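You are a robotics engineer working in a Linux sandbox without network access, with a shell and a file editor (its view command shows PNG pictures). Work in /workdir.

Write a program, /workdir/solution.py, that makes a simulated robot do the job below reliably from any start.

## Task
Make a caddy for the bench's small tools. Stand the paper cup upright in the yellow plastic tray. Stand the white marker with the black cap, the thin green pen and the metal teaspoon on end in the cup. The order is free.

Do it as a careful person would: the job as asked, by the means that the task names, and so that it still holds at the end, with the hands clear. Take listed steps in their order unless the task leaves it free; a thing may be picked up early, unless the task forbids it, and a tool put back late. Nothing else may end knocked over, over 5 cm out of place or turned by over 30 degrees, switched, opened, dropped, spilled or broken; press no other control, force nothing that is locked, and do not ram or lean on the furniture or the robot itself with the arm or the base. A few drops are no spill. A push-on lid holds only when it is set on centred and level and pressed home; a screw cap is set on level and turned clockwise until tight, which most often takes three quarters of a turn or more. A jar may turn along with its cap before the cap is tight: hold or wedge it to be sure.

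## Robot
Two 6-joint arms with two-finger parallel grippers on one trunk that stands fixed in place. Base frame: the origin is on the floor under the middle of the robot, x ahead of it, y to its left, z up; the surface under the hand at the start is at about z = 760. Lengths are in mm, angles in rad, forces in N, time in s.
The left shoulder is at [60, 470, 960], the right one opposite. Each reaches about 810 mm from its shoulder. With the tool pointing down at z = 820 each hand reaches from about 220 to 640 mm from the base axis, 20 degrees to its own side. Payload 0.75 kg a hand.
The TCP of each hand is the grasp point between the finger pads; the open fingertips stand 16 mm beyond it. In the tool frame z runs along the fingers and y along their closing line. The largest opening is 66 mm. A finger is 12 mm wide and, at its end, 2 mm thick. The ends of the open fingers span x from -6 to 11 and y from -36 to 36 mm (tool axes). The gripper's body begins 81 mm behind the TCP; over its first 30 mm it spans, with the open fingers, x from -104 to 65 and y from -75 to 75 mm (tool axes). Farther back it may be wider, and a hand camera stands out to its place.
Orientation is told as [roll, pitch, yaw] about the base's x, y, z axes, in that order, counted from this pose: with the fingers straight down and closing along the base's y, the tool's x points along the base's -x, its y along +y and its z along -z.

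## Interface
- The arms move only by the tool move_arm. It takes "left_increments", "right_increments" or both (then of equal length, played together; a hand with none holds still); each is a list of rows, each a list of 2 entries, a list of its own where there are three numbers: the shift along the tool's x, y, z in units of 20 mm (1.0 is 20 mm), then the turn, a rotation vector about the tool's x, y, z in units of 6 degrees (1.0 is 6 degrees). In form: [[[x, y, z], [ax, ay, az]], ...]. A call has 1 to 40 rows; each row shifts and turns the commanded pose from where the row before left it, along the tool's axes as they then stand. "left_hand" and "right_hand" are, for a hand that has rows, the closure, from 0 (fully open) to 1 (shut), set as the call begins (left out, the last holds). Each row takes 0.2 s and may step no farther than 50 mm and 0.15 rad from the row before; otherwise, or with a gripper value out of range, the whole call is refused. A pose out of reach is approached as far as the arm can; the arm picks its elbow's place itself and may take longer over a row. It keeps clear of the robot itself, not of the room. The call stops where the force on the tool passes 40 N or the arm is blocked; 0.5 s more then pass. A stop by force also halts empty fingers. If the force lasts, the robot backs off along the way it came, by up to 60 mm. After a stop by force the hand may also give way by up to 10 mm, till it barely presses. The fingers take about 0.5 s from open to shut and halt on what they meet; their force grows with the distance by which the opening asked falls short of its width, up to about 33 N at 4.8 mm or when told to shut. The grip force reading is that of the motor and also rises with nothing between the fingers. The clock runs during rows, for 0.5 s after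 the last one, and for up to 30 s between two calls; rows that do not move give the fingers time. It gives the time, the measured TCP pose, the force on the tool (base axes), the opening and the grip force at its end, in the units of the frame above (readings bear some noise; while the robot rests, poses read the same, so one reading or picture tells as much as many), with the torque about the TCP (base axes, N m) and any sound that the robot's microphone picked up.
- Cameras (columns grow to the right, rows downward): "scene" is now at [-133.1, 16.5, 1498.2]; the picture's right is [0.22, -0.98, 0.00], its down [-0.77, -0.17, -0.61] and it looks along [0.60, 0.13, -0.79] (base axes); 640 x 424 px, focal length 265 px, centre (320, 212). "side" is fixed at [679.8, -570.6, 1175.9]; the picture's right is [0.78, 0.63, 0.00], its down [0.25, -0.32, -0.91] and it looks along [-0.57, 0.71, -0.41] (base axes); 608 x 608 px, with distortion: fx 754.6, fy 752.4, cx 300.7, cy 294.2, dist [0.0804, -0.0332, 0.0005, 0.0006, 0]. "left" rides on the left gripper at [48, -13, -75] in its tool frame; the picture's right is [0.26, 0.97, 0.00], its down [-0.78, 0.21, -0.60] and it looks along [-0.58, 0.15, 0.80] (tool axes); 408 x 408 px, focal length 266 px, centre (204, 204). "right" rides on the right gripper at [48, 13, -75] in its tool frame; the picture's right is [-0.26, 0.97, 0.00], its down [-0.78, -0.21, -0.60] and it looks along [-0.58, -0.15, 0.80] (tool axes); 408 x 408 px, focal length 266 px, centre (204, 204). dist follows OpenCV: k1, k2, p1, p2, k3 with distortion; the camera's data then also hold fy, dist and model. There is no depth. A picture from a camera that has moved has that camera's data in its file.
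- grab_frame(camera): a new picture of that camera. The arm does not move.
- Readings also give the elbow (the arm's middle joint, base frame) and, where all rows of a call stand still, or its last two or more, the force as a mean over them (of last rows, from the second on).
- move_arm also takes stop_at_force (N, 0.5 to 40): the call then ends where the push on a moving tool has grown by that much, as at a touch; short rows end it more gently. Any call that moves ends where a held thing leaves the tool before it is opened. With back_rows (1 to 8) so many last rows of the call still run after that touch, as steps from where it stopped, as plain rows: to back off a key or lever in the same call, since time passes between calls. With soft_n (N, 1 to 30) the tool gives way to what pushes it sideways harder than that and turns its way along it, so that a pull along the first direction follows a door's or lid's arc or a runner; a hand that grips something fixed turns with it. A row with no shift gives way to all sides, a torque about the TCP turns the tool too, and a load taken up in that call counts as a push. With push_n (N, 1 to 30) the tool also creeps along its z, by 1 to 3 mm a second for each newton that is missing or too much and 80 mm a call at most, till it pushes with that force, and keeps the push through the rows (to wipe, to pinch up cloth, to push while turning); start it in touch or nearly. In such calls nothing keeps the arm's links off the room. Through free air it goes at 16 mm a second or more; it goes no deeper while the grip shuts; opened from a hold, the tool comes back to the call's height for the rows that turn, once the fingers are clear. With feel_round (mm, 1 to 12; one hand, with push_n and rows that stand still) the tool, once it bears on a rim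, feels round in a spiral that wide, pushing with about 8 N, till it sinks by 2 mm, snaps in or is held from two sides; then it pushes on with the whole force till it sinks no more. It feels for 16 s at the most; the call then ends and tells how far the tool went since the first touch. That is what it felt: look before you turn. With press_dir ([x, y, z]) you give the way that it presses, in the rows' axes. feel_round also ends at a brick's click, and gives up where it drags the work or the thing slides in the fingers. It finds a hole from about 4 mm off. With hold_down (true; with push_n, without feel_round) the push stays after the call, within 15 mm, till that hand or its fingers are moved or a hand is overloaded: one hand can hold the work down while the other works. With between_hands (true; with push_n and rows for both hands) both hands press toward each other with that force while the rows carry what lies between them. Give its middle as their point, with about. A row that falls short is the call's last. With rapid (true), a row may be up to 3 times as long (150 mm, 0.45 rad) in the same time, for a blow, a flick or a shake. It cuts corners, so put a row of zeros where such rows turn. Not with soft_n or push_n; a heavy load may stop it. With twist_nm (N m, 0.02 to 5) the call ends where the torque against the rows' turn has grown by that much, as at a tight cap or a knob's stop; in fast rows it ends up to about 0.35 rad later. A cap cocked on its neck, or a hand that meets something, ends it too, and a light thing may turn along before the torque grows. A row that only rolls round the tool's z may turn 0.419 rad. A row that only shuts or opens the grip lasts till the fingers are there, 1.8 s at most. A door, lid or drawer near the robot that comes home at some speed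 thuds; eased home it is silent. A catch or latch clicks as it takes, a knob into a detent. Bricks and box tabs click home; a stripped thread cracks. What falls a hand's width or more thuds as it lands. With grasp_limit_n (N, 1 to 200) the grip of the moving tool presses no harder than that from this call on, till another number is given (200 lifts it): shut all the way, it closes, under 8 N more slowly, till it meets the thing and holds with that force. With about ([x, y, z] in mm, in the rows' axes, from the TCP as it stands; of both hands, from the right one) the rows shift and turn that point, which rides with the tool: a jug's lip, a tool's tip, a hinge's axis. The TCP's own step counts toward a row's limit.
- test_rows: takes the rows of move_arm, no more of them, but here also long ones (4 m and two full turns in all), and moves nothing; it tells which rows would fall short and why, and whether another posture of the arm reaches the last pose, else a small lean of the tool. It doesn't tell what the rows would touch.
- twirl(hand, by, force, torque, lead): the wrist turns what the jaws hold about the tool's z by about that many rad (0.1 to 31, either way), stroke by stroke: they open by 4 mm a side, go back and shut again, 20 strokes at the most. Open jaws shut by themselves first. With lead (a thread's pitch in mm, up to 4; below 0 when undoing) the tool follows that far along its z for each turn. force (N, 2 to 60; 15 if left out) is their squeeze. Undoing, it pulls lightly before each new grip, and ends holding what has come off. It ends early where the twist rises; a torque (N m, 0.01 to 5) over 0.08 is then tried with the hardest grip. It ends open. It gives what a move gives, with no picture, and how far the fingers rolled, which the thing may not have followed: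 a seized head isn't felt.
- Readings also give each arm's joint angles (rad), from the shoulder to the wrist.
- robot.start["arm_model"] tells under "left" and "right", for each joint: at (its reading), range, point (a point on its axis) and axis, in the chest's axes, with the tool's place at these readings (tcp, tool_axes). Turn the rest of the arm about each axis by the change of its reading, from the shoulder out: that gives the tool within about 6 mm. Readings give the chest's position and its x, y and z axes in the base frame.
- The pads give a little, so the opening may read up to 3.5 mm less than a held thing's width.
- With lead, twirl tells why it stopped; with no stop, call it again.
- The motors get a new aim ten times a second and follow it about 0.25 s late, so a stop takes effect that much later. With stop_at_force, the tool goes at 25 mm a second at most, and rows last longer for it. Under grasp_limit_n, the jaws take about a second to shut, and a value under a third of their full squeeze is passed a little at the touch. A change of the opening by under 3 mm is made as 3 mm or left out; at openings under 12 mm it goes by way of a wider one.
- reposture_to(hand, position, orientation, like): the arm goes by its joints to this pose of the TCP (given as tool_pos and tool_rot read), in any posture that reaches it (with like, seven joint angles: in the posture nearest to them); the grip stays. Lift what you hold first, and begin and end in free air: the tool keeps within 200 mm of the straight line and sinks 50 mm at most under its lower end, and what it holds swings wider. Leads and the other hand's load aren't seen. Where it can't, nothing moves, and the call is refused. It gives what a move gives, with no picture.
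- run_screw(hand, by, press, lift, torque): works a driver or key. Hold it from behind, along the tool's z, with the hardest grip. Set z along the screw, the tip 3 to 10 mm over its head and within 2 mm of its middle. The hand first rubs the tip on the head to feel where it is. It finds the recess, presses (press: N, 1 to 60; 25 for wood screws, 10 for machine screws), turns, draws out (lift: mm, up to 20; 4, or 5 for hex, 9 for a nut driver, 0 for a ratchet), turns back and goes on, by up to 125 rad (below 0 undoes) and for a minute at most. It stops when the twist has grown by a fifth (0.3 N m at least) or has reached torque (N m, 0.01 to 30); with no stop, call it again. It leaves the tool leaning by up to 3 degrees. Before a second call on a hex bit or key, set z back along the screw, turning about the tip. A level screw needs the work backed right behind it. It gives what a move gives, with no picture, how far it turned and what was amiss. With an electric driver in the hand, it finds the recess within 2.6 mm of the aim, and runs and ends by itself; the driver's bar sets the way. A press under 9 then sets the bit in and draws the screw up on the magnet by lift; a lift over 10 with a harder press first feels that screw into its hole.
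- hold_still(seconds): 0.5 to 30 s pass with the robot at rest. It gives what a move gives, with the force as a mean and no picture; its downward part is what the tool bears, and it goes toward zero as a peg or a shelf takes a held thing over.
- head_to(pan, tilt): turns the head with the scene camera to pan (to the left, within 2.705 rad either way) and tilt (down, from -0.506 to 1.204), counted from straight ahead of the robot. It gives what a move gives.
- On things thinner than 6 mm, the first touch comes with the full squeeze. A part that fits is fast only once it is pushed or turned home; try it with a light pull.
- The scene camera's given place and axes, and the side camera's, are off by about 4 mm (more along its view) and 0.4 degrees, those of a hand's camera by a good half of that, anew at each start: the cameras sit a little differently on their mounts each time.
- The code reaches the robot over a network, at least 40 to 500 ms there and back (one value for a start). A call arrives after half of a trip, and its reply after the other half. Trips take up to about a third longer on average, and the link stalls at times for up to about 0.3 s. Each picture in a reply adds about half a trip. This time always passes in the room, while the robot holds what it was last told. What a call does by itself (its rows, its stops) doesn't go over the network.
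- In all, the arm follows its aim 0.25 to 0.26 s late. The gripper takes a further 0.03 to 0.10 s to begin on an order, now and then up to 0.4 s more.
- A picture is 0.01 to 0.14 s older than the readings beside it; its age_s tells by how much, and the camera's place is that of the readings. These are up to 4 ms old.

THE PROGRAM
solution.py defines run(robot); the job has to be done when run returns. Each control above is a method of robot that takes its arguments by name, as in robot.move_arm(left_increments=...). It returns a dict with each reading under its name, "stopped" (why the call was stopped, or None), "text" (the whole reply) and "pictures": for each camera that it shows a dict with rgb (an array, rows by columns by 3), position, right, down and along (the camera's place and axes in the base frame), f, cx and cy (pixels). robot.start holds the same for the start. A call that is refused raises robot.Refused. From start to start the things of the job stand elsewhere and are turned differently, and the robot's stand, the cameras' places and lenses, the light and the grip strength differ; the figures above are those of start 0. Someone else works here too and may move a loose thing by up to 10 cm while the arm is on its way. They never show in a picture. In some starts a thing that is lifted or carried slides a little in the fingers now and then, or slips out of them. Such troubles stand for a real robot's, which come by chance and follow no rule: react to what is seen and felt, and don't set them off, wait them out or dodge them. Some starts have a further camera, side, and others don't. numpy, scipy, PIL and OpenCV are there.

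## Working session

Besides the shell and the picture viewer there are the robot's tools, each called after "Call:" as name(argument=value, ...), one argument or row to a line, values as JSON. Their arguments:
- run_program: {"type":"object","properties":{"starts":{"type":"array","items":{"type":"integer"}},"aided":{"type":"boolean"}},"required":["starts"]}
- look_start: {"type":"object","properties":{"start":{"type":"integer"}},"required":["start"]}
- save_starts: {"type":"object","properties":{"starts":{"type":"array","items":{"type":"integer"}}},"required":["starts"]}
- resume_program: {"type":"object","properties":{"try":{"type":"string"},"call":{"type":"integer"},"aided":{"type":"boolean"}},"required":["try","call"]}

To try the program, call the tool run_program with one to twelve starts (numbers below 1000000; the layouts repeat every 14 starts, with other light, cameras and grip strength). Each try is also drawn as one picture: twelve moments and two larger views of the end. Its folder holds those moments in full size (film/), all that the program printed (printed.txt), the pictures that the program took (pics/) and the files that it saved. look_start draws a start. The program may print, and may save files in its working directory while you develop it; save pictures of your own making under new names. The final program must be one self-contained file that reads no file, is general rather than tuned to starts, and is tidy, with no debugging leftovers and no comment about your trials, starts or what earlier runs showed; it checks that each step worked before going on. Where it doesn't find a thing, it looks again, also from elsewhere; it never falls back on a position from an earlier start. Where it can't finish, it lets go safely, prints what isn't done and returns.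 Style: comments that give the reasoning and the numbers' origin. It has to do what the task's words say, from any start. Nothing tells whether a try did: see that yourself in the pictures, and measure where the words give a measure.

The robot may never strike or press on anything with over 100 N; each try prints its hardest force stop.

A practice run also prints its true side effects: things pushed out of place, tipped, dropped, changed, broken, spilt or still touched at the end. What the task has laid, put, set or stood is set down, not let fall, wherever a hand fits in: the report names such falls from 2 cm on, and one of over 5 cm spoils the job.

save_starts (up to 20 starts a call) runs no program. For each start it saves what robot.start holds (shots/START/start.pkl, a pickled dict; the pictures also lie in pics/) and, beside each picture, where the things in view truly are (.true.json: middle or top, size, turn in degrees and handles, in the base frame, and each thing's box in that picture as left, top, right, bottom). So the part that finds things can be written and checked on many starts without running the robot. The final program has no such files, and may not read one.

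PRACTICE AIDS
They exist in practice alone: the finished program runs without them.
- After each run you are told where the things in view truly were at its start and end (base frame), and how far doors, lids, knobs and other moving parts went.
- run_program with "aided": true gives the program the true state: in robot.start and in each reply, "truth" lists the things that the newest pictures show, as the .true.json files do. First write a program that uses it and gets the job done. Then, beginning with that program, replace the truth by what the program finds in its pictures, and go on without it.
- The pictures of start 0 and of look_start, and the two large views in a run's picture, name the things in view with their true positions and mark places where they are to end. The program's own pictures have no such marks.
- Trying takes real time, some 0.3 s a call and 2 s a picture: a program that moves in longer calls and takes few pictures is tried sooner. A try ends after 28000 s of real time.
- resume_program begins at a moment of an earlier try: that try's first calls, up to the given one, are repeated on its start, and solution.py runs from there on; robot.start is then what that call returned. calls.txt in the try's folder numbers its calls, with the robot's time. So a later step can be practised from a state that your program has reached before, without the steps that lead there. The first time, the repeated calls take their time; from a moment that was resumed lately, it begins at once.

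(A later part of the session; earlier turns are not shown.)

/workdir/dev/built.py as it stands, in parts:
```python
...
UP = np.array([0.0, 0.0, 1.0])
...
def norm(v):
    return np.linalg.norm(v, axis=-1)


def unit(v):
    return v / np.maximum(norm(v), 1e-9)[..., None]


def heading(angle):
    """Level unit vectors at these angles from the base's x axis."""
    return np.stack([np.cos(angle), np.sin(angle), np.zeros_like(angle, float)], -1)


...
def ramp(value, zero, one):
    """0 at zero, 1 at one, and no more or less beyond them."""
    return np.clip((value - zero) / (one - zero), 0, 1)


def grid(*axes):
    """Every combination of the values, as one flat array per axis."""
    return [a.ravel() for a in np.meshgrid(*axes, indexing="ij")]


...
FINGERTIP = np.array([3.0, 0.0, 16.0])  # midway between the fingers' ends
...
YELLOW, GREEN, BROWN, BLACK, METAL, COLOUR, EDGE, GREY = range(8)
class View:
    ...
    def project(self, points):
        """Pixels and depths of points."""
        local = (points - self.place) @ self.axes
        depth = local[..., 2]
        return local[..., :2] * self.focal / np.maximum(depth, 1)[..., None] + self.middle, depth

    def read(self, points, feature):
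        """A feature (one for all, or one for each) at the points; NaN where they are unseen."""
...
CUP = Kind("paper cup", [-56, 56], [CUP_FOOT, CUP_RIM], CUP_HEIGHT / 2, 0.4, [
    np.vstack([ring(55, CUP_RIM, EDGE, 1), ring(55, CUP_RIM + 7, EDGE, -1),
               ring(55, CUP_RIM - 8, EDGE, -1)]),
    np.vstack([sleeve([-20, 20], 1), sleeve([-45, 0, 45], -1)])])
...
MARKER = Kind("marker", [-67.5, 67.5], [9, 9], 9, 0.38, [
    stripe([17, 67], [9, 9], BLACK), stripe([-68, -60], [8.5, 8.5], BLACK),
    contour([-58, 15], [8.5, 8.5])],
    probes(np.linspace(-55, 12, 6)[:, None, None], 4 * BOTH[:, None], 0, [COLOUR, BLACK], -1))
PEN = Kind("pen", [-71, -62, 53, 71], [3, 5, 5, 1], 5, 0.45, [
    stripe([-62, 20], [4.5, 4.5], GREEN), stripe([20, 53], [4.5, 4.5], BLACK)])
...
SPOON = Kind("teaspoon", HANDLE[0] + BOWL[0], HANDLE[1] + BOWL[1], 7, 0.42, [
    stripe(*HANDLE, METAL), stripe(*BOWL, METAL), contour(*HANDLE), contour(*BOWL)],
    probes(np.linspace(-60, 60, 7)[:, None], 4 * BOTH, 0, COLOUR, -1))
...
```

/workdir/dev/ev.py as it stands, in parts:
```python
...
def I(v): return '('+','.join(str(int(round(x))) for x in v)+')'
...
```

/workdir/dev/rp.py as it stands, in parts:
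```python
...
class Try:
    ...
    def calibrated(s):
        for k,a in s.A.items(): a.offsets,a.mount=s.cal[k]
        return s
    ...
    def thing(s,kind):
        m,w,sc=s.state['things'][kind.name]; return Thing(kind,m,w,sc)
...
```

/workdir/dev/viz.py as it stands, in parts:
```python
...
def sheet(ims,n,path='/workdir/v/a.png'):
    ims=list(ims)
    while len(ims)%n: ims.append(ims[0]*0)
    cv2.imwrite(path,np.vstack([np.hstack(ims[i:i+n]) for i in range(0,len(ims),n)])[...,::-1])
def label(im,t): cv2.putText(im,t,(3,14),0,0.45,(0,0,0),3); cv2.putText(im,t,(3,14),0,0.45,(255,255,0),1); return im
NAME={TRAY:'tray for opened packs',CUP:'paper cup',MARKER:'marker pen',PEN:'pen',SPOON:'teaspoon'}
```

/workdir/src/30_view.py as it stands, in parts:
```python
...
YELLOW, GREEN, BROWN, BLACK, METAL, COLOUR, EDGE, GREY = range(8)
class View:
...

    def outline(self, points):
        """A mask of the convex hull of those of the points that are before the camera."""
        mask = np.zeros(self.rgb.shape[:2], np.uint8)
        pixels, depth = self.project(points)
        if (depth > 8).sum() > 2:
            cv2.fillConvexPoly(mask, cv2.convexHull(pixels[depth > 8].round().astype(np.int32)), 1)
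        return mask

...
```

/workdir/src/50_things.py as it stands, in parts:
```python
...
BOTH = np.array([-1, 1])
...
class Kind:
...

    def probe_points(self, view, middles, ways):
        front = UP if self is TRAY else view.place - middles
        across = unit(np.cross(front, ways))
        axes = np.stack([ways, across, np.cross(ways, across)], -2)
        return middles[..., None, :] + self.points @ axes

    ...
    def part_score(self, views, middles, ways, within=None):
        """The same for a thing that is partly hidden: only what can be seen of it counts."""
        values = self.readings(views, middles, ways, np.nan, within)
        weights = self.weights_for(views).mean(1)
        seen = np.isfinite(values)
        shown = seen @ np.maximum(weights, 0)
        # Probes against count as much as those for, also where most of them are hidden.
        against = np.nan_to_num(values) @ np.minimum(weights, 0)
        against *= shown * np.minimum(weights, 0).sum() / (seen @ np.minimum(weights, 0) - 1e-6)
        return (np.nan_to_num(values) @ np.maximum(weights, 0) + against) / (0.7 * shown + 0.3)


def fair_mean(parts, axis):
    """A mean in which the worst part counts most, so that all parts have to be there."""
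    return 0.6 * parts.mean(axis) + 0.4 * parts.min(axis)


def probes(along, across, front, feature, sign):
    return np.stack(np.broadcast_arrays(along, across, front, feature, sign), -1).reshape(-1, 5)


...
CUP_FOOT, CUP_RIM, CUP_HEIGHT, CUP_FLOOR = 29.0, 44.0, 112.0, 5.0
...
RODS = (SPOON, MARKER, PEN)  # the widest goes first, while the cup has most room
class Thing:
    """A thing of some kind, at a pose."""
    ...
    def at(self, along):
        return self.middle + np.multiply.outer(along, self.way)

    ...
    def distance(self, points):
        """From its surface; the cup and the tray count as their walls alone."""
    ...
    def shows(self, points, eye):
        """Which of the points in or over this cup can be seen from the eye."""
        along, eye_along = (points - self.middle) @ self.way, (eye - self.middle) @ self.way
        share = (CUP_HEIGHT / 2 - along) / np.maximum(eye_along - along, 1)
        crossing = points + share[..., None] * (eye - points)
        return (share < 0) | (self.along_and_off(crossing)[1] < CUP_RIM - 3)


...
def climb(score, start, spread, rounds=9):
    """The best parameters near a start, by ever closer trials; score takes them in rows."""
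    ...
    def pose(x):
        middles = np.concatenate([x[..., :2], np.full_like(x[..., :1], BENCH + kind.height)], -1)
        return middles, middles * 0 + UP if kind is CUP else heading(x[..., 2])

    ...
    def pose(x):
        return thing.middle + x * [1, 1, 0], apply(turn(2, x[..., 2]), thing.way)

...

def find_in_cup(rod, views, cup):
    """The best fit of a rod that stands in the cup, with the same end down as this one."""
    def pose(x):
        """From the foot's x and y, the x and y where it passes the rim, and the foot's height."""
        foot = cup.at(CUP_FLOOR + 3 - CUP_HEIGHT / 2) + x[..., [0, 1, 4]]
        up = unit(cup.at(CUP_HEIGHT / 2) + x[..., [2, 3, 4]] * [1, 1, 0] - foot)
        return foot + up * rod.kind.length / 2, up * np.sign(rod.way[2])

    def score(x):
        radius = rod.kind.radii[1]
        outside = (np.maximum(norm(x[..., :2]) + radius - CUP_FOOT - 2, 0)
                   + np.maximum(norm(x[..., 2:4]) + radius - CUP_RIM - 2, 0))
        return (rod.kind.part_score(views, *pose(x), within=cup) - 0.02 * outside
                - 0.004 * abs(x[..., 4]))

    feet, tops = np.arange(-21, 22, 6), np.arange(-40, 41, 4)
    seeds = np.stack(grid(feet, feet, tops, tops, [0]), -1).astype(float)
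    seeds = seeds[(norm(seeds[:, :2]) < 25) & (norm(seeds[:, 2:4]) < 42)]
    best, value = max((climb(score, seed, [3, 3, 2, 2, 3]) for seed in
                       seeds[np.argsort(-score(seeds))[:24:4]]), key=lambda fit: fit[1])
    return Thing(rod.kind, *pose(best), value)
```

```bash
cd /workdir/dev; cat > inhand.py <<'E'
"""inhand.py GLOB: the held thing's true middle in tool axes, change since closing"""
from rp import *
for r in sorted(glob.glob(f'/workdir/runs/{sys.argv[1]}*')):
    t=Try(r).calibrated(); held=None; truth={}; st=None; out=[]
    for e in t.ev:
        if 'state' in e:
            st=e['state']; w=e['tag'].split()
            if e['type']=='in' and w[0] in('stand_rod','move_cup'): kind={'teaspoon':SPOON,'marker':MARKER,'pen':PEN}.get(w[-1],CUP)
            continue
        truth.update(e['truth']); a=e['args']
        side='left' if 'left_increments' in a else 'right' if 'right_increments' in a else None
        if not side: continue
        arm=t.A[side]; arm.reading=e['r']; p,R=arm.pose
        if a.get(side+'_hand')==1.0 and st:
            off=st['things'][kind.name][0]-prev[NAME[kind]]['centre']; held=side; out.append(f"\n   {kind.name[:6]:6} z{(p+R@FINGERTIP)[2]-760:+.0f} o{arm.opening:.0f}"); last=None
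        elif side+'_hand' in a: held=None
        if held==side and NAME[kind] in e['truth']:
            m=(np.array(truth[NAME[kind]]['centre'])+off-p)@R
            if last is None or norm(m-last)>2.5: out.append(f"{e['n']}{EVM.I(m)}"); last=m
        prev=dict(truth)
    print(r[-11:],*out)
E
python inhand.py '01[01]_'
```

```text
/010_start1 
   paper  z+94 o2 52(2,-38,58) 56(-1,-37,58) 
   teaspo z+3 o8 86(54,1,26) 90(56,3,26) 93(54,3,27) 
   marker z+1 o19 122(55,-2,22) 126(53,-1,18) 
   pen    z+0 o8 148(53,3,11) 152(54,-1,15)
/010_start2 
   paper  z+95 o4 51(19,36,56) 55(17,35,56) 
   teaspo z+2 o8 76(55,0,25) 80(53,0,25) 
   marker z+2 o19 116(54,1,23) 
   pen    z+2 o8 144(52,1,26) 150(52,0,24)
011_start10 
   paper  z+95 o4 55(3,38,59) 59(2,36,58) 
   teaspo z+2 o8 82(54,0,25) 84(30,-2,75) 85(-63,18,91) 
   marker z+2 o19 99(-46,-2,22) 103(-43,-5,21) 
   pen    z+2 o8 128(54,-1,27) 133(52,-3,28)
011_start13 
   paper  z+94 o4 50(4,36,59) 54(10,35,60) 
   teaspo z-0 o8 76(57,1,9) 80(51,3,17) 
   marker z+3 o16 124(-48,1,23) 128(-51,-6,25) 
   pen    z+2 o8 153(53,-1,26) 155(19,-2,73) 156(99,-464,268)
/011_start3 
   paper  z+94 o3 52(-13,35,54) 
   marker z+1 o19 90(54,0,22) 94(-3,-35,144) 95(-57,5,89) 
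   pen    z-0 o8 106(53,-1,11) 110(55,4,8)
/011_start4 
   paper  z+94 o4 51(3,37,59) 55(6,35,58) 
   teaspo z+0 o8 78(57,2,8) 82(56,-2,6) 
   marker z+0 o16 110(54,-2,20) 114(53,5,24) 
   pen    z+0 o11 142(54,-1,25) 146(53,2,26)
/011_start5 
   paper  z+91 o4 52(3,36,56) 59(1,34,56) 
   teaspo z+4 o0 83(52,-1,27) 85(38,-1,80) 87(275,1016,266) 
   marker z+2 o16 102(55,1,9) 106(61,-3,9) 
   pen    z+3 o11 128(52,-3,27) 132(52,-3,29)
/011_start6 
   paper  z+94 o2 55(5,34,58) 
   teaspo z+0 o0 80(58,-1,10) 82(56,-3,66) 84(-16,-75,112) 
   marker z+1 o22 95(54,-1,22) 96(-20,3,102) 
   pen    z+1 o8 107(52,0,25)
/011_start7 
   paper  z+93 o2 52(0,-34,58) 
   teaspo z+0 o8 78(-49,1,23) 80(-45,1,34) 82(-40,1,41) 86(-38,2,45) 
   marker z+1 o19 106(55,0,21) 110(50,-6,21) 
   pen    z-0 o8 133(55,-1,11) 137(53,-5,9)
/011_start8
```

```bash
cd /workdir; python - <<'E'
p='src/50_things.py'; s=open(p).read()
s=s.replace('''def fair_mean(''','''    def contrast(self, views, middles, ways, within):
        """How much of a rod's length is darker or brighter than what lies on both its sides.

        In the cup's shade this tells more than its colours do.
        """
        along = np.linspace(-0.47, 0.47, 16) * self.length
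        half = np.minimum(np.interp(along, self.stations, self.radii), 9)[:, None]
        points = probes(along[:, None], (half + [-2.5, -2.5, 3, 3]) * [-1, 1, -1, 1], 0, 0, 0)
        total = count = 0
        for view in views:
            places = self.probe_points(view, middles, ways, points[:, :3])
            grey = np.where(within.shows(places, view.place), view.read(places, GREY), np.nan)
            grey = np.log(grey).reshape(*grey.shape[:-1], -1, 2, 2)
            step = np.tanh(abs(grey[..., 0, :] - grey[..., 1, :]).min(-1) / 0.15)
            # Seen end on, a rod hides its own sides.
            side_on = ramp(norm(np.cross(ways, unit(view.place - middles))), 0.03, 0.15)
            total = total + side_on * np.nansum(step, -1)
            count = count + side_on * np.isfinite(step).sum(-1)
        return total / (0.7 * count + 0.3 * len(along) * len(views))


def fair_mean(''').replace('''(0.7 * shown + 0.3)


    def contrast''','''(0.7 * shown + 0.3)

    def contrast''')
s=s.replace("def probe_points(self, view, middles, ways):","def probe_points(self, view, middles, ways, points=None):").replace("+ self.points @ axes","+ (self.points if points is None else points) @ axes")
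s=s.replace("def find_in_cup(rod, views, cup):","def find_in_cup(rod, views, cup, others=(), mix=(1,0.5)):")
s=s.replace('''        return (rod.kind.part_score(views, *pose(x), within=cup) - 0.02 * outside
                - 0.004 * abs(x[..., 4]))''','''        middles, ways = pose(x)
        line = middles[:, None] + np.linspace(-60, 60, 7)[:, None] * ways[:, None]
        taken = sum(ramp(other.distance(line), 3, 0).mean(1) for other in others)
        return (mix[0]*rod.kind.contrast(views, middles, ways, cup)
                + mix[1]*rod.kind.part_score(views, middles, ways, cup)
                - taken - 0.02 * outside - 0.004 * abs(x[..., 4]))''')
open(p,'w').write(s)
E
cat > dev/t_incup.py <<'E'
from rp import *
def inspections(t):
    on=0
    for e in t.ev:
        if e.get('tag','').startswith('inspect'):
            on=e['type']=='in'
            if on: N=[]
            elif len(N)>=2: yield N,e['state']
        if on and e.get('pic'): N.append(e['n'])
if __name__=='__main__':
  ims=[]; mix=eval(sys.argv[2])
  for r in sorted(glob.glob(f'/workdir/runs/{sys.argv[1]}*')):
    t=Try(r).calibrated(); seen=set()
    for N,st in inspections(t):
        V=[t.view(n) for n in N]; t.state=st; cup=t.thing(CUP); off=(cup.middle-t.truth['paper cup']['centre'])*[1,1,0]
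        inside=tuple(k for k in RODS if norm(np.array(t.truth[NAME[k]]['centre'])-cup.middle+off)<45)
        if inside in seen: continue
        seen.add(inside); others=[]; o=[]; t0=time.time()
        for k in (PEN,MARKER,SPOON):
            way=st['things'][k.name][1] if k in inside else -UP
            f=find_in_cup(Thing(k,cup.middle,way),V,cup,others,mix)
            c=k.contrast(V,f.middle,f.way,cup); p=k.part_score(V,f.middle,f.way,cup)
            if k in inside: others.append(f); o.append(f"{k.name[:4].upper():4} {f.score:.2f} c{c:.2f} p{p:5.2f} e{norm((f.middle-off-t.truth[NAME[k]]['centre'])):2.0f} |")
            else: o.append(f"{k.name[:4]:4} {f.score:.2f} c{c:.2f} p{p:5.2f}     |")
        print(r[-7:],f'{N[0]:3d}',*o,round(time.time()-t0))
        if others:
          for v in V:
            px,d=v.project(cup.at(56)); s=110/(66*v.focal/d); M=np.array([[s,0,110-s*px[0]],[0,s,110-s*px[1]]])
            im=np.clip(cv2.warpAffine(v.rgb,M,(220,220),flags=cv2.INTER_CUBIC)*1.3,0,255).astype(np.uint8)
            for f in others:
                P=v.project(f.at(np.linspace(-70,70,8)))[0]*s+M[:,2]
                for q in P: cv2.circle(im,(int(q[0]),int(q[1])),2,{PEN:(0,255,0),MARKER:(255,0,0),SPOON:(0,120,255)}[f.kind],-1)
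            ims.append(label(im,f'{r[-2:]} {N[0]}'))
  sheet(ims[:40],8)
E
cd dev; python t_incup.py '01[01]_' '(1,0.5)'
```

```text
_start1  65 pen  0.73 c0.86 p 0.00     | mark 0.49 c0.50 p 0.01     | teas 0.66 c0.62 p 0.10     | 5
_start1 100 pen  0.70 c0.71 p-0.01     | mark 0.74 c0.74 p 0.03     | TEAS 0.76 c0.69 p 0.16 e19 | 5
_start1 136 pen  1.10 c0.94 p 0.32     | MARK 1.04 c0.94 p 0.21 e 6 | TEAS 1.00 c0.89 p 0.26 e53 | 5
_start1 163 PEN  1.20 c0.88 p 0.69 e 2 | MARK 1.03 c0.95 p 0.17 e 6 | TEAS 0.89 c0.87 p 0.08 e28 | 5
_start2  64 pen  0.70 c0.67 p 0.10     | mark 0.60 c0.62 p 0.09     | teas 0.68 c0.68 p 0.06     | 5
_start2  94 pen  0.77 c0.78 p 0.05     | mark 0.73 c0.78 p 0.05     | TEAS 0.88 c0.78 p 0.20 e13 | 4
_start2 132 pen  0.83 c0.80 p 0.13     | MARK 0.90 c0.86 p 0.09 e 9 | TEAS 0.81 c0.71 p 0.20 e14 | 5
_start2 162 PEN  1.27 c0.86 p 0.82 e 4 | MARK 0.90 c0.90 p 0.03 e35 | TEAS 0.96 c0.89 p 0.13 e23 | 4
start10  68 pen  0.69 c0.72 p 0.01     | mark 0.50 c0.48 p 0.06     | teas 0.68 c0.72 p 0.11     | 4
start10 114 pen  1.04 c0.95 p 0.18     | MARK 1.10 c0.97 p 0.27 e 6 | teas 1.00 c0.91 p 0.19     | 5
start10 143 PEN  1.14 c0.90 p 0.48 e 4 | MARK 1.05 c0.95 p 0.20 e 2 | teas 0.99 c0.93 p 0.11     | 5
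start13  63 pen  0.66 c0.65 p 0.04     | mark 0.47 c0.46 p 0.03     | teas 0.75 c0.77 p 0.16     | 4
start13  91 pen  0.83 c0.78 p 0.13     | mark 0.78 c0.79 p-0.01     | TEAS 0.84 c0.77 p 0.18 e32 | 5
start13 140 pen  0.91 c0.85 p 0.15     | MARK 1.02 c0.96 p 0.15 e 4 | TEAS 0.94 c0.82 p 0.26 e 7 | 5
_start3  65 pen  0.72 c0.79 p 0.00     | mark 0.43 c0.42 p 0.06     | teas 0.69 c0.68 p 0.09     | 4
_start3 122 PEN  1.20 c0.82 p 0.79 e 4 | mark 0.80 c0.76 p 0.11     | teas 0.91 c0.82 p 0.21     | 4
_start4  64 pen  0.74 c0.73 p 0.09     | mark 0.52 c0.56 p-0.05     | teas 0.79 c0.77 p 0.14     | 4
_start4  92 pen  0.79 c0.79 p 0.00     | mark 0.79 c0.80 p 0.02     | TEAS 0.80 c0.73 p 0.14 e11 | 4
_start4 126 pen  0.86 c0.80 p 0.13     | MARK 0.82 c0.79 p 0.08 e 6 | TEAS 0.90 c0.81 p 0.27 e17 | 4
_start4 158 PEN  1.11 c0.88 p 0.48 e 2 | MARK 0.94 c0.84 p 0.20 e 6 | TEAS 1.01 c0.91 p 0.19 e10 | 4
_start5  65 pen  0.66 c0.75 p-0.00     | mark 0.45 c0.46 p 0.02     | teas 0.80 c0.77 p 0.23     | 4
_start5 116 pen  0.96 c0.87 p 0.19     | MARK 1.09 c0.94 p 0.29 e 1 | teas 0.98 c0.82 p 0.32     | 4
_start5 143 PEN  1.22 c0.84 p 0.78 e 3 | MARK 1.04 c0.97 p 0.14 e 4 | teas 0.94 c0.87 p 0.15     | 4
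_start6  68 pen  0.62 c0.63 p-0.00     | mark 0.47 c0.46 p 0.03     | teas 0.63 c0.63 p 0.19     | 4
_start6 123 PEN  1.28 c0.86 p 0.84 e 4 | mark 0.83 c0.89 p-0.07     | teas 0.89 c0.82 p 0.15     | 4
_start7  65 pen  0.71 c0.81 p-0.00     | mark 0.54 c0.74 p 0.05     | teas 0.78 c0.78 p 0.23     | 4
_start7 121 pen  0.93 c0.85 p 0.16     | MARK 1.10 c0.98 p 0.24 e 2 | teas 0.92 c0.87 p 0.11     | 4
_start7 148 PEN  1.25 c0.91 p 0.73 e 4 | MARK 1.05 c0.95 p 0.21 e 5 | teas 0.95 c0.90 p 0.16     | 4
```

View /workdir/v/a.png

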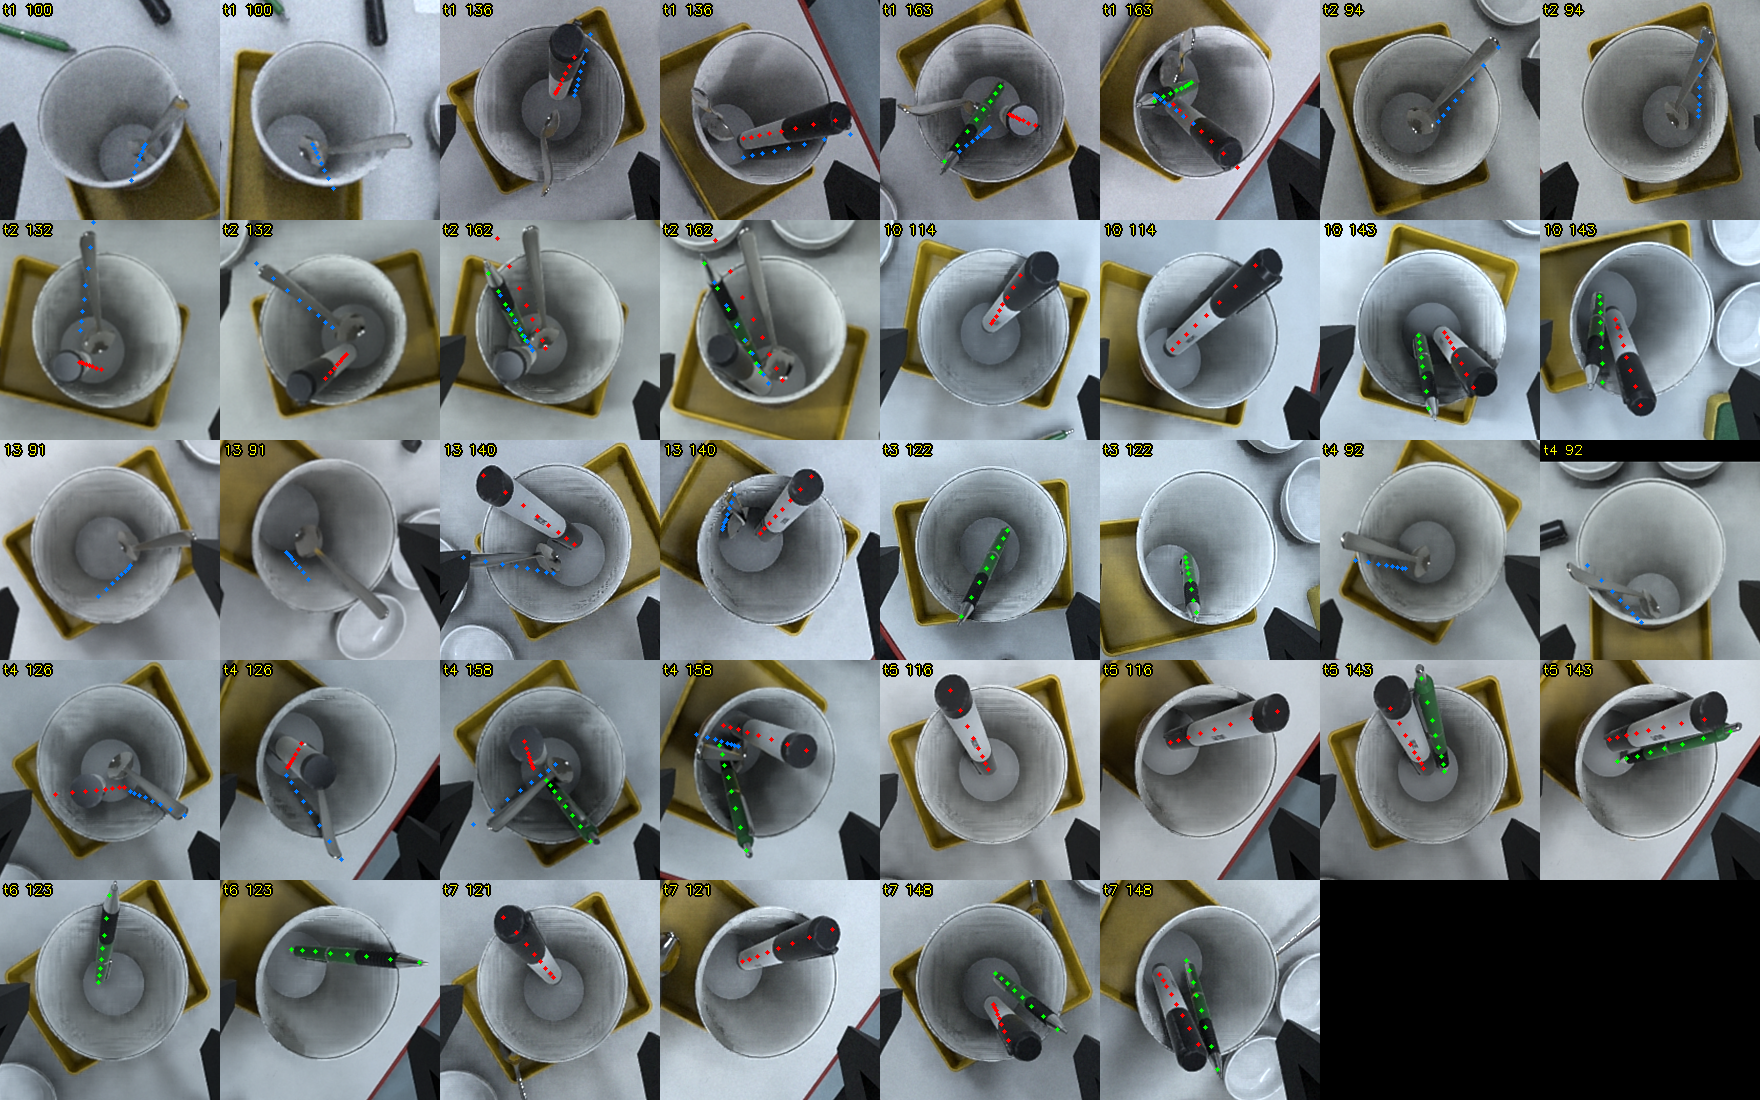

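```bash
cd /workdir; python - <<'E'
p='src/50_things.py'; s=open(p).read()
a=s.index("\n    def contrast("); b=s.index("def fair_mean(")
s=s[:a]+"\n\n"+s[b:]
s=s.replace("def probe_points(self, view, middles, ways, points=None):","def probe_points(self, view, middles, ways):").replace("+ (self.points if points is None else points) @ axes","+ self.points @ axes")
a=s.index("def find_in_cup(")
s=s[:a]+'''def standing_score(kind, views, feet, ups, cup):
    """How well a rod that stands on these feet stands out from what lies on both its sides.

    Deep in the cup all is dim, so its upper part counts: below the rim and, where no shadow
    can pass for it, above. The marker, whose body is white, must also end in a black disc.
    """
    along = np.r_[np.linspace(55, 100, 6), np.linspace(111, kind.length - 5, 6)]
    half = {MARKER: 9.0, PEN: 5.0, SPOON: 4.0}[kind]
    across = np.outer([half - 3.5, half + 3], BOTH)[..., None]
    axis = feet[:, None] + along[:, None] * ups[:, None]
    top = feet + kind.length * ups
    ridges, discs = [], []
    for view in views:
        sight = unit(view.place - top)
        side = np.cross(ups, sight)
        points = axis[:, :, None, None] + across * unit(side)[:, None, None, None]
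        grey = np.where(cup.shows(points, view.place), np.log(view.read(points, GREY)), np.nan)
        step = grey[:, :, 1] - grey[:, :, 0]
        darker = step.min(-1)
        ridge = np.maximum(darker, -step.max(-1)) if kind is MARKER else darker
        # Seen end on, a rod hides its own sides.
        ridges.append(np.where(norm(side)[:, None] > 0.1, np.tanh(np.maximum(ridge, 0) / 0.2), np.nan))
        circle = heading(np.arange(8) * np.pi / 4)
        disc = np.log(view.read(top[:, None, None] + np.array([5, 13])[:, None, None] * circle, GREY))
        discs.append(np.tanh((disc[:, 1] - disc[:, 0]) / 0.4))
    parts = [seen_mean(np.array(ridges)[..., :6]), seen_mean(np.array(ridges)[..., 6:])]
    if kind is MARKER:
        parts = [seen_mean(np.array(ridges)), seen_mean(np.array(discs))]
    if kind is PEN:
        body = feet[:, None] + np.linspace(20, 130, 12)[:, None] * ups[:, None]
        parts = [seen_mean(np.array(ridges)), 2*seen_mean(np.array([np.where(cup.shows(body, view.place), view.read(body, GREEN), np.nan) for view in views]))]
    return fair_mean(np.minimum(parts,1), 0)


def seen_mean(values):
    """A mean over views and probes (first and last axis) in which the unseen count little."""
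    seen = np.isfinite(values).mean((0, -1))
    return np.nan_to_num(values).mean((0, -1)) / (0.7 * seen + 0.3)


def find_in_cup(kind, views, cup):
    """The best fit of a rod that stands in the cup; its way points up."""
    def pose(x):
        """From the x and y of its foot and of where it passes the rim."""
        level = np.pad(x.reshape(-1, 2, 2), ((0, 0), (0, 0), (0, 1)))
        feet = cup.at(CUP_FLOOR - CUP_HEIGHT / 2) + level[:, 0]
        return feet, unit(cup.at(CUP_HEIGHT / 2) + level[:, 1] - feet)

    def score(x):
        outside = np.maximum(norm(x.reshape(-1, 2, 2)) + kind.radii[1] - [CUP_FOOT, CUP_RIM] - 2, 0)
        return standing_score(kind, views, *pose(x), cup) - 0.03 * outside.sum(1)

    feet, tops = np.arange(-21, 22, 7.0), np.arange(-42, 43, 3.0)
    seeds = np.stack(grid(feet, feet, tops, tops), -1)
    seeds = seeds[(norm(seeds[:, :2]) < 25) & (norm(seeds[:, 2:]) < 43)]
    best, value = max((climb(score, seed, [4, 4, 1.5, 1.5]) for seed in
                       seeds[np.argsort(-score(seeds))[:24:4]]), key=lambda fit: fit[1])
    (foot,), (up,) = pose(best)
    return Thing(kind, foot + up * kind.length / 2, up, value)
'''
open(p,'w').write(s)
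p='src/30_view.py'; s=open(p).read()
s=s.replace('''    def outline(self, points):''','''    def hide(self, points, radius):
        """Leave out what lies behind a rod between these two points."""
        around = np.vstack([np.eye(3), -np.eye(3)]) * radius
        mask = self.outline((points[:, None] + around).reshape(-1, 3))
        self.maps[np.tile(np.pad(mask, ((0, 0), (1, 1))), GREY + 1) > 0] = np.nan

    def outline(self, points):''')
open(p,'w').write(s)
p='dev/t_incup.py'; s=open(p).read()
a=s.index("            way=st["); b=s.index("        print(r[-7:]")
s=s[:a]+'''            f=find_in_cup(k,V,cup)
            if k in inside:
                others.append(f); o.append(f"{k.name[:4].upper():4} {f.score:.2f} e{norm((f.middle-off-t.truth[NAME[k]]['centre'])):2.0f} |")
            else: o.append(f"{k.name[:4]:4} {f.score:.2f}     |")
            if k in inside:
                for v in V: v.hide(f.at(BOTH*k.length/2),k.radii[1]+2)
'''+s[b:]
s=s.replace("; mix=eval(sys.argv[2])","").replace("(PEN,MARKER,SPOON):","(MARKER,PEN,SPOON):")
open(p,'w').write(s)
E
cd dev; python t_incup.py '01[01]_'
```

```text
_start1  65 mark 0.52     | pen  0.15     | teas 0.47     | 2
_start1 100 mark 0.47     | pen  0.17     | TEAS 0.52 e10 | 2
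_start1 136 MARK 0.85 e 8 | pen  0.20     | TEAS 0.70 e14 | 2
_start1 163 MARK 0.70 e27 | PEN  0.66 e21 | TEAS 0.76 e41 | 2
_start2  64 mark 0.43     | pen  0.17     | teas 0.53     | 2
_start2  94 mark 0.55     | pen  0.20     | TEAS 0.64 e16 | 2
_start2 132 MARK 0.70 e22 | pen  0.25     | TEAS 0.80 e12 | 2
_start2 162 MARK 0.75 e21 | PEN  0.29 e13 | TEAS 0.76 e23 | 2
start10  68 mark 0.46     | pen  0.18     | teas 0.66     | 2
start10 114 MARK 0.91 e 6 | pen  0.20     | teas 0.66     | 2
start10 143 MARK 0.92 e 3 | PEN  0.64 e 8 | teas 0.61     | 2
start13  63 mark 0.44     | pen  0.18     | teas 0.56     | 2
start13  91 mark 0.62     | pen  0.24     | TEAS 0.85 e40 | 2
start13 140 MARK 0.97 e 6 | pen  0.18     | TEAS 0.58 e15 | 2
_start3  65 mark 0.41     | pen  0.15     | teas 0.54     | 2
_start3 122 mark 0.56     | PEN  0.83 e 6 | teas 0.42     | 2
_start4  64 mark 0.47     | pen  0.17     | teas 0.53     | 2
_start4  92 mark 0.55     | pen  0.17     | TEAS 0.60 e 8 | 2
_start4 126 MARK 0.54 e19 | pen  0.23     | TEAS 0.80 e16 | 2
_start4 158 MARK 0.71 e 4 | PEN  0.81 e 8 | TEAS 0.82 e10 | 2
_start5  65 mark 0.45     | pen  0.15     | teas 0.48     | 2
_start5 116 MARK 0.97 e 4 | pen  0.19     | teas 0.52     | 2
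_start5 143 MARK 0.92 e 7 | PEN  0.61 e16 | teas 0.62     | 2
_start6  68 mark 0.37     | pen  0.16     | teas 0.50     | 2
_start6 123 mark 0.79     | PEN  0.94 e 7 | teas 0.67     | 2
_start7  65 mark 0.44     | pen  0.17     | teas 0.56     | 2
_start7 121 MARK 0.90 e 6 | pen  0.18     | teas 0.47     | 2
_start7 148 MARK 0.84 e 9 | PEN  0.85 e 6 | teas 0.56     | 2
```

```bash
cd /workdir; python - <<'E'
p='src/50_things.py'; s=open(p).read()
a=s.index("def standing_score("); b=s.index("def find_in_cup(")
s=s[:a]+'''def standing_score(kind, views, feet, ups, cup):
    """How well a rod that stands on these feet stands out from what lies on both its sides.

    Each view counts by the length that the rod has in it.
    """
    along = np.linspace(35, kind.length - 4, 16)
    half = {MARKER: 9.0, PEN: 5.0, SPOON: 4.0}[kind]
    across = np.outer([half - 3, half + 3], BOTH)[..., None]
    axis = feet[:, None] + along[:, None] * ups[:, None]
    top = feet + kind.length * ups
    ridges, lengths, greens, discs = [], [], [], []
    for view in views:
        side = np.cross(ups[:, None], unit(view.place - axis))
        points = axis[:, :, None, None] + across * unit(side)[:, :, None, None]
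        grey = np.where(cup.shows(points, view.place), np.log(view.read(points, GREY)), np.nan)
        step = grey[:, :, 1] - grey[:, :, 0]
        darker = step.min(-1)
        ridge = np.maximum(darker, -step.max(-1)) if kind is MARKER else darker
        ridges.append(np.tanh(np.maximum(ridge, -0.1) / 0.2))
        lengths.append(np.isfinite(ridge) * norm(side) * 200 / norm(view.place - axis))
        greens.append(view.read(axis, GREEN))
        circle = heading(np.arange(8) * np.pi / 4)
        disc = np.log(view.read(top[:, None, None] + np.array([6, 12])[:, None, None] * circle, GREY))
        discs.append(np.nan_to_num(np.tanh((disc[:, 1] - disc[:, 0]) / 0.4), nan=0.3).mean(1))
    lengths = np.array(lengths)
    def mean(values, part=slice(None)):
        return (np.nan_to_num(values) * lengths)[..., part].mean((0, 2)) / (lengths[..., part].mean((0, 2)) + 0.07)
    parts = [mean(ridges, slice(0, 11)), mean(ridges, slice(11, 16))]
    if kind is MARKER:
        parts = [mean(ridges), fair_mean(np.array(discs), 0)]
    if kind is PEN:
        parts = [mean(ridges), 2 * mean(greens)]
    return fair_mean(np.minimum(parts, 1), 0)


'''+s[b:]
open(p,'w').write(s)
p='dev/t_incup.py'; s=open(p).read()
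s=s.replace("            if k in inside:\n                others","            allf.append(f)\n            if k in inside:\n                others").replace("others=[]; o=[]","others=[]; allf=[]; o=[]").replace("for f in others:","for f in (allf if '-a' in sys.argv else others):").replace("        if others:\n","        if others or '-a' in sys.argv:\n")
open(p,'w').write(s)
E
cd dev; python t_incup.py '01[01]_' -a
```

```text
_start1  65 mark 0.35     | pen  0.05     | teas 0.13     | 3
_start1 100 mark 0.35     | pen  0.13     | TEAS 0.33 e12 | 3
_start1 136 MARK 0.72 e 9 | pen  0.17     | TEAS 0.51 e53 | 3
_start1 163 MARK 0.55 e25 | PEN  0.49 e14 | TEAS 0.51 e21 | 3
_start2  64 mark 0.30     | pen  0.11     | teas 0.31     | 3
_start2  94 mark 0.40     | pen  0.13     | TEAS 0.47 e14 | 3
_start2 132 MARK 0.47 e23 | pen  0.17     | TEAS 0.61 e13 | 3
_start2 162 MARK 0.49 e22 | PEN  0.18 e16 | TEAS 0.43 e12 | 3
start10  68 mark 0.30     | pen  0.12     | teas 0.28     | 3
start10 114 MARK 0.77 e 7 | pen  0.13     | teas 0.22     | 3
start10 143 MARK 0.80 e 5 | PEN  0.45 e 5 | teas 0.46     | 3
start13  63 mark 0.30     | pen  0.08     | teas 0.21     | 3
start13  91 mark 0.52     | pen  0.14     | TEAS 0.48 e 8 | 3
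start13 140 MARK 0.87 e 5 | pen  0.14     | TEAS 0.50 e 5 | 3
_start3  65 mark 0.28     | pen  0.08     | teas 0.17     | 3
_start3 122 mark 0.44     | PEN  0.50 e 1 | teas 0.22     | 3
_start4  64 mark 0.31     | pen  0.09     | teas 0.27     | 3
_start4  92 mark 0.38     | pen  0.14     | TEAS 0.54 e 9 | 3
_start4 126 MARK 0.42 e18 | pen  0.17     | TEAS 0.68 e15 | 3
_start4 158 MARK 0.63 e 8 | PEN  0.68 e 6 | TEAS 0.67 e13 | 3
_start5  65 mark 0.29     | pen  0.07     | teas 0.19     | 3
_start5 116 MARK 0.88 e 3 | pen  0.11     | teas 0.50     | 3
_start5 143 MARK 0.82 e 3 | PEN  0.58 e17 | teas 0.44     | 3
_start6  68 mark 0.27     | pen  0.07     | teas 0.20     | 3
_start6 123 mark 0.64     | PEN  0.80 e11 | teas 0.26     | 3
_start7  65 mark 0.32     | pen  0.06     | teas 0.19     | 3
_start7 121 MARK 0.77 e 4 | pen  0.15     | teas 0.31     | 3
_start7 148 MARK 0.64 e 5 | PEN  0.67 e 3 | teas 0.34     | 3
```

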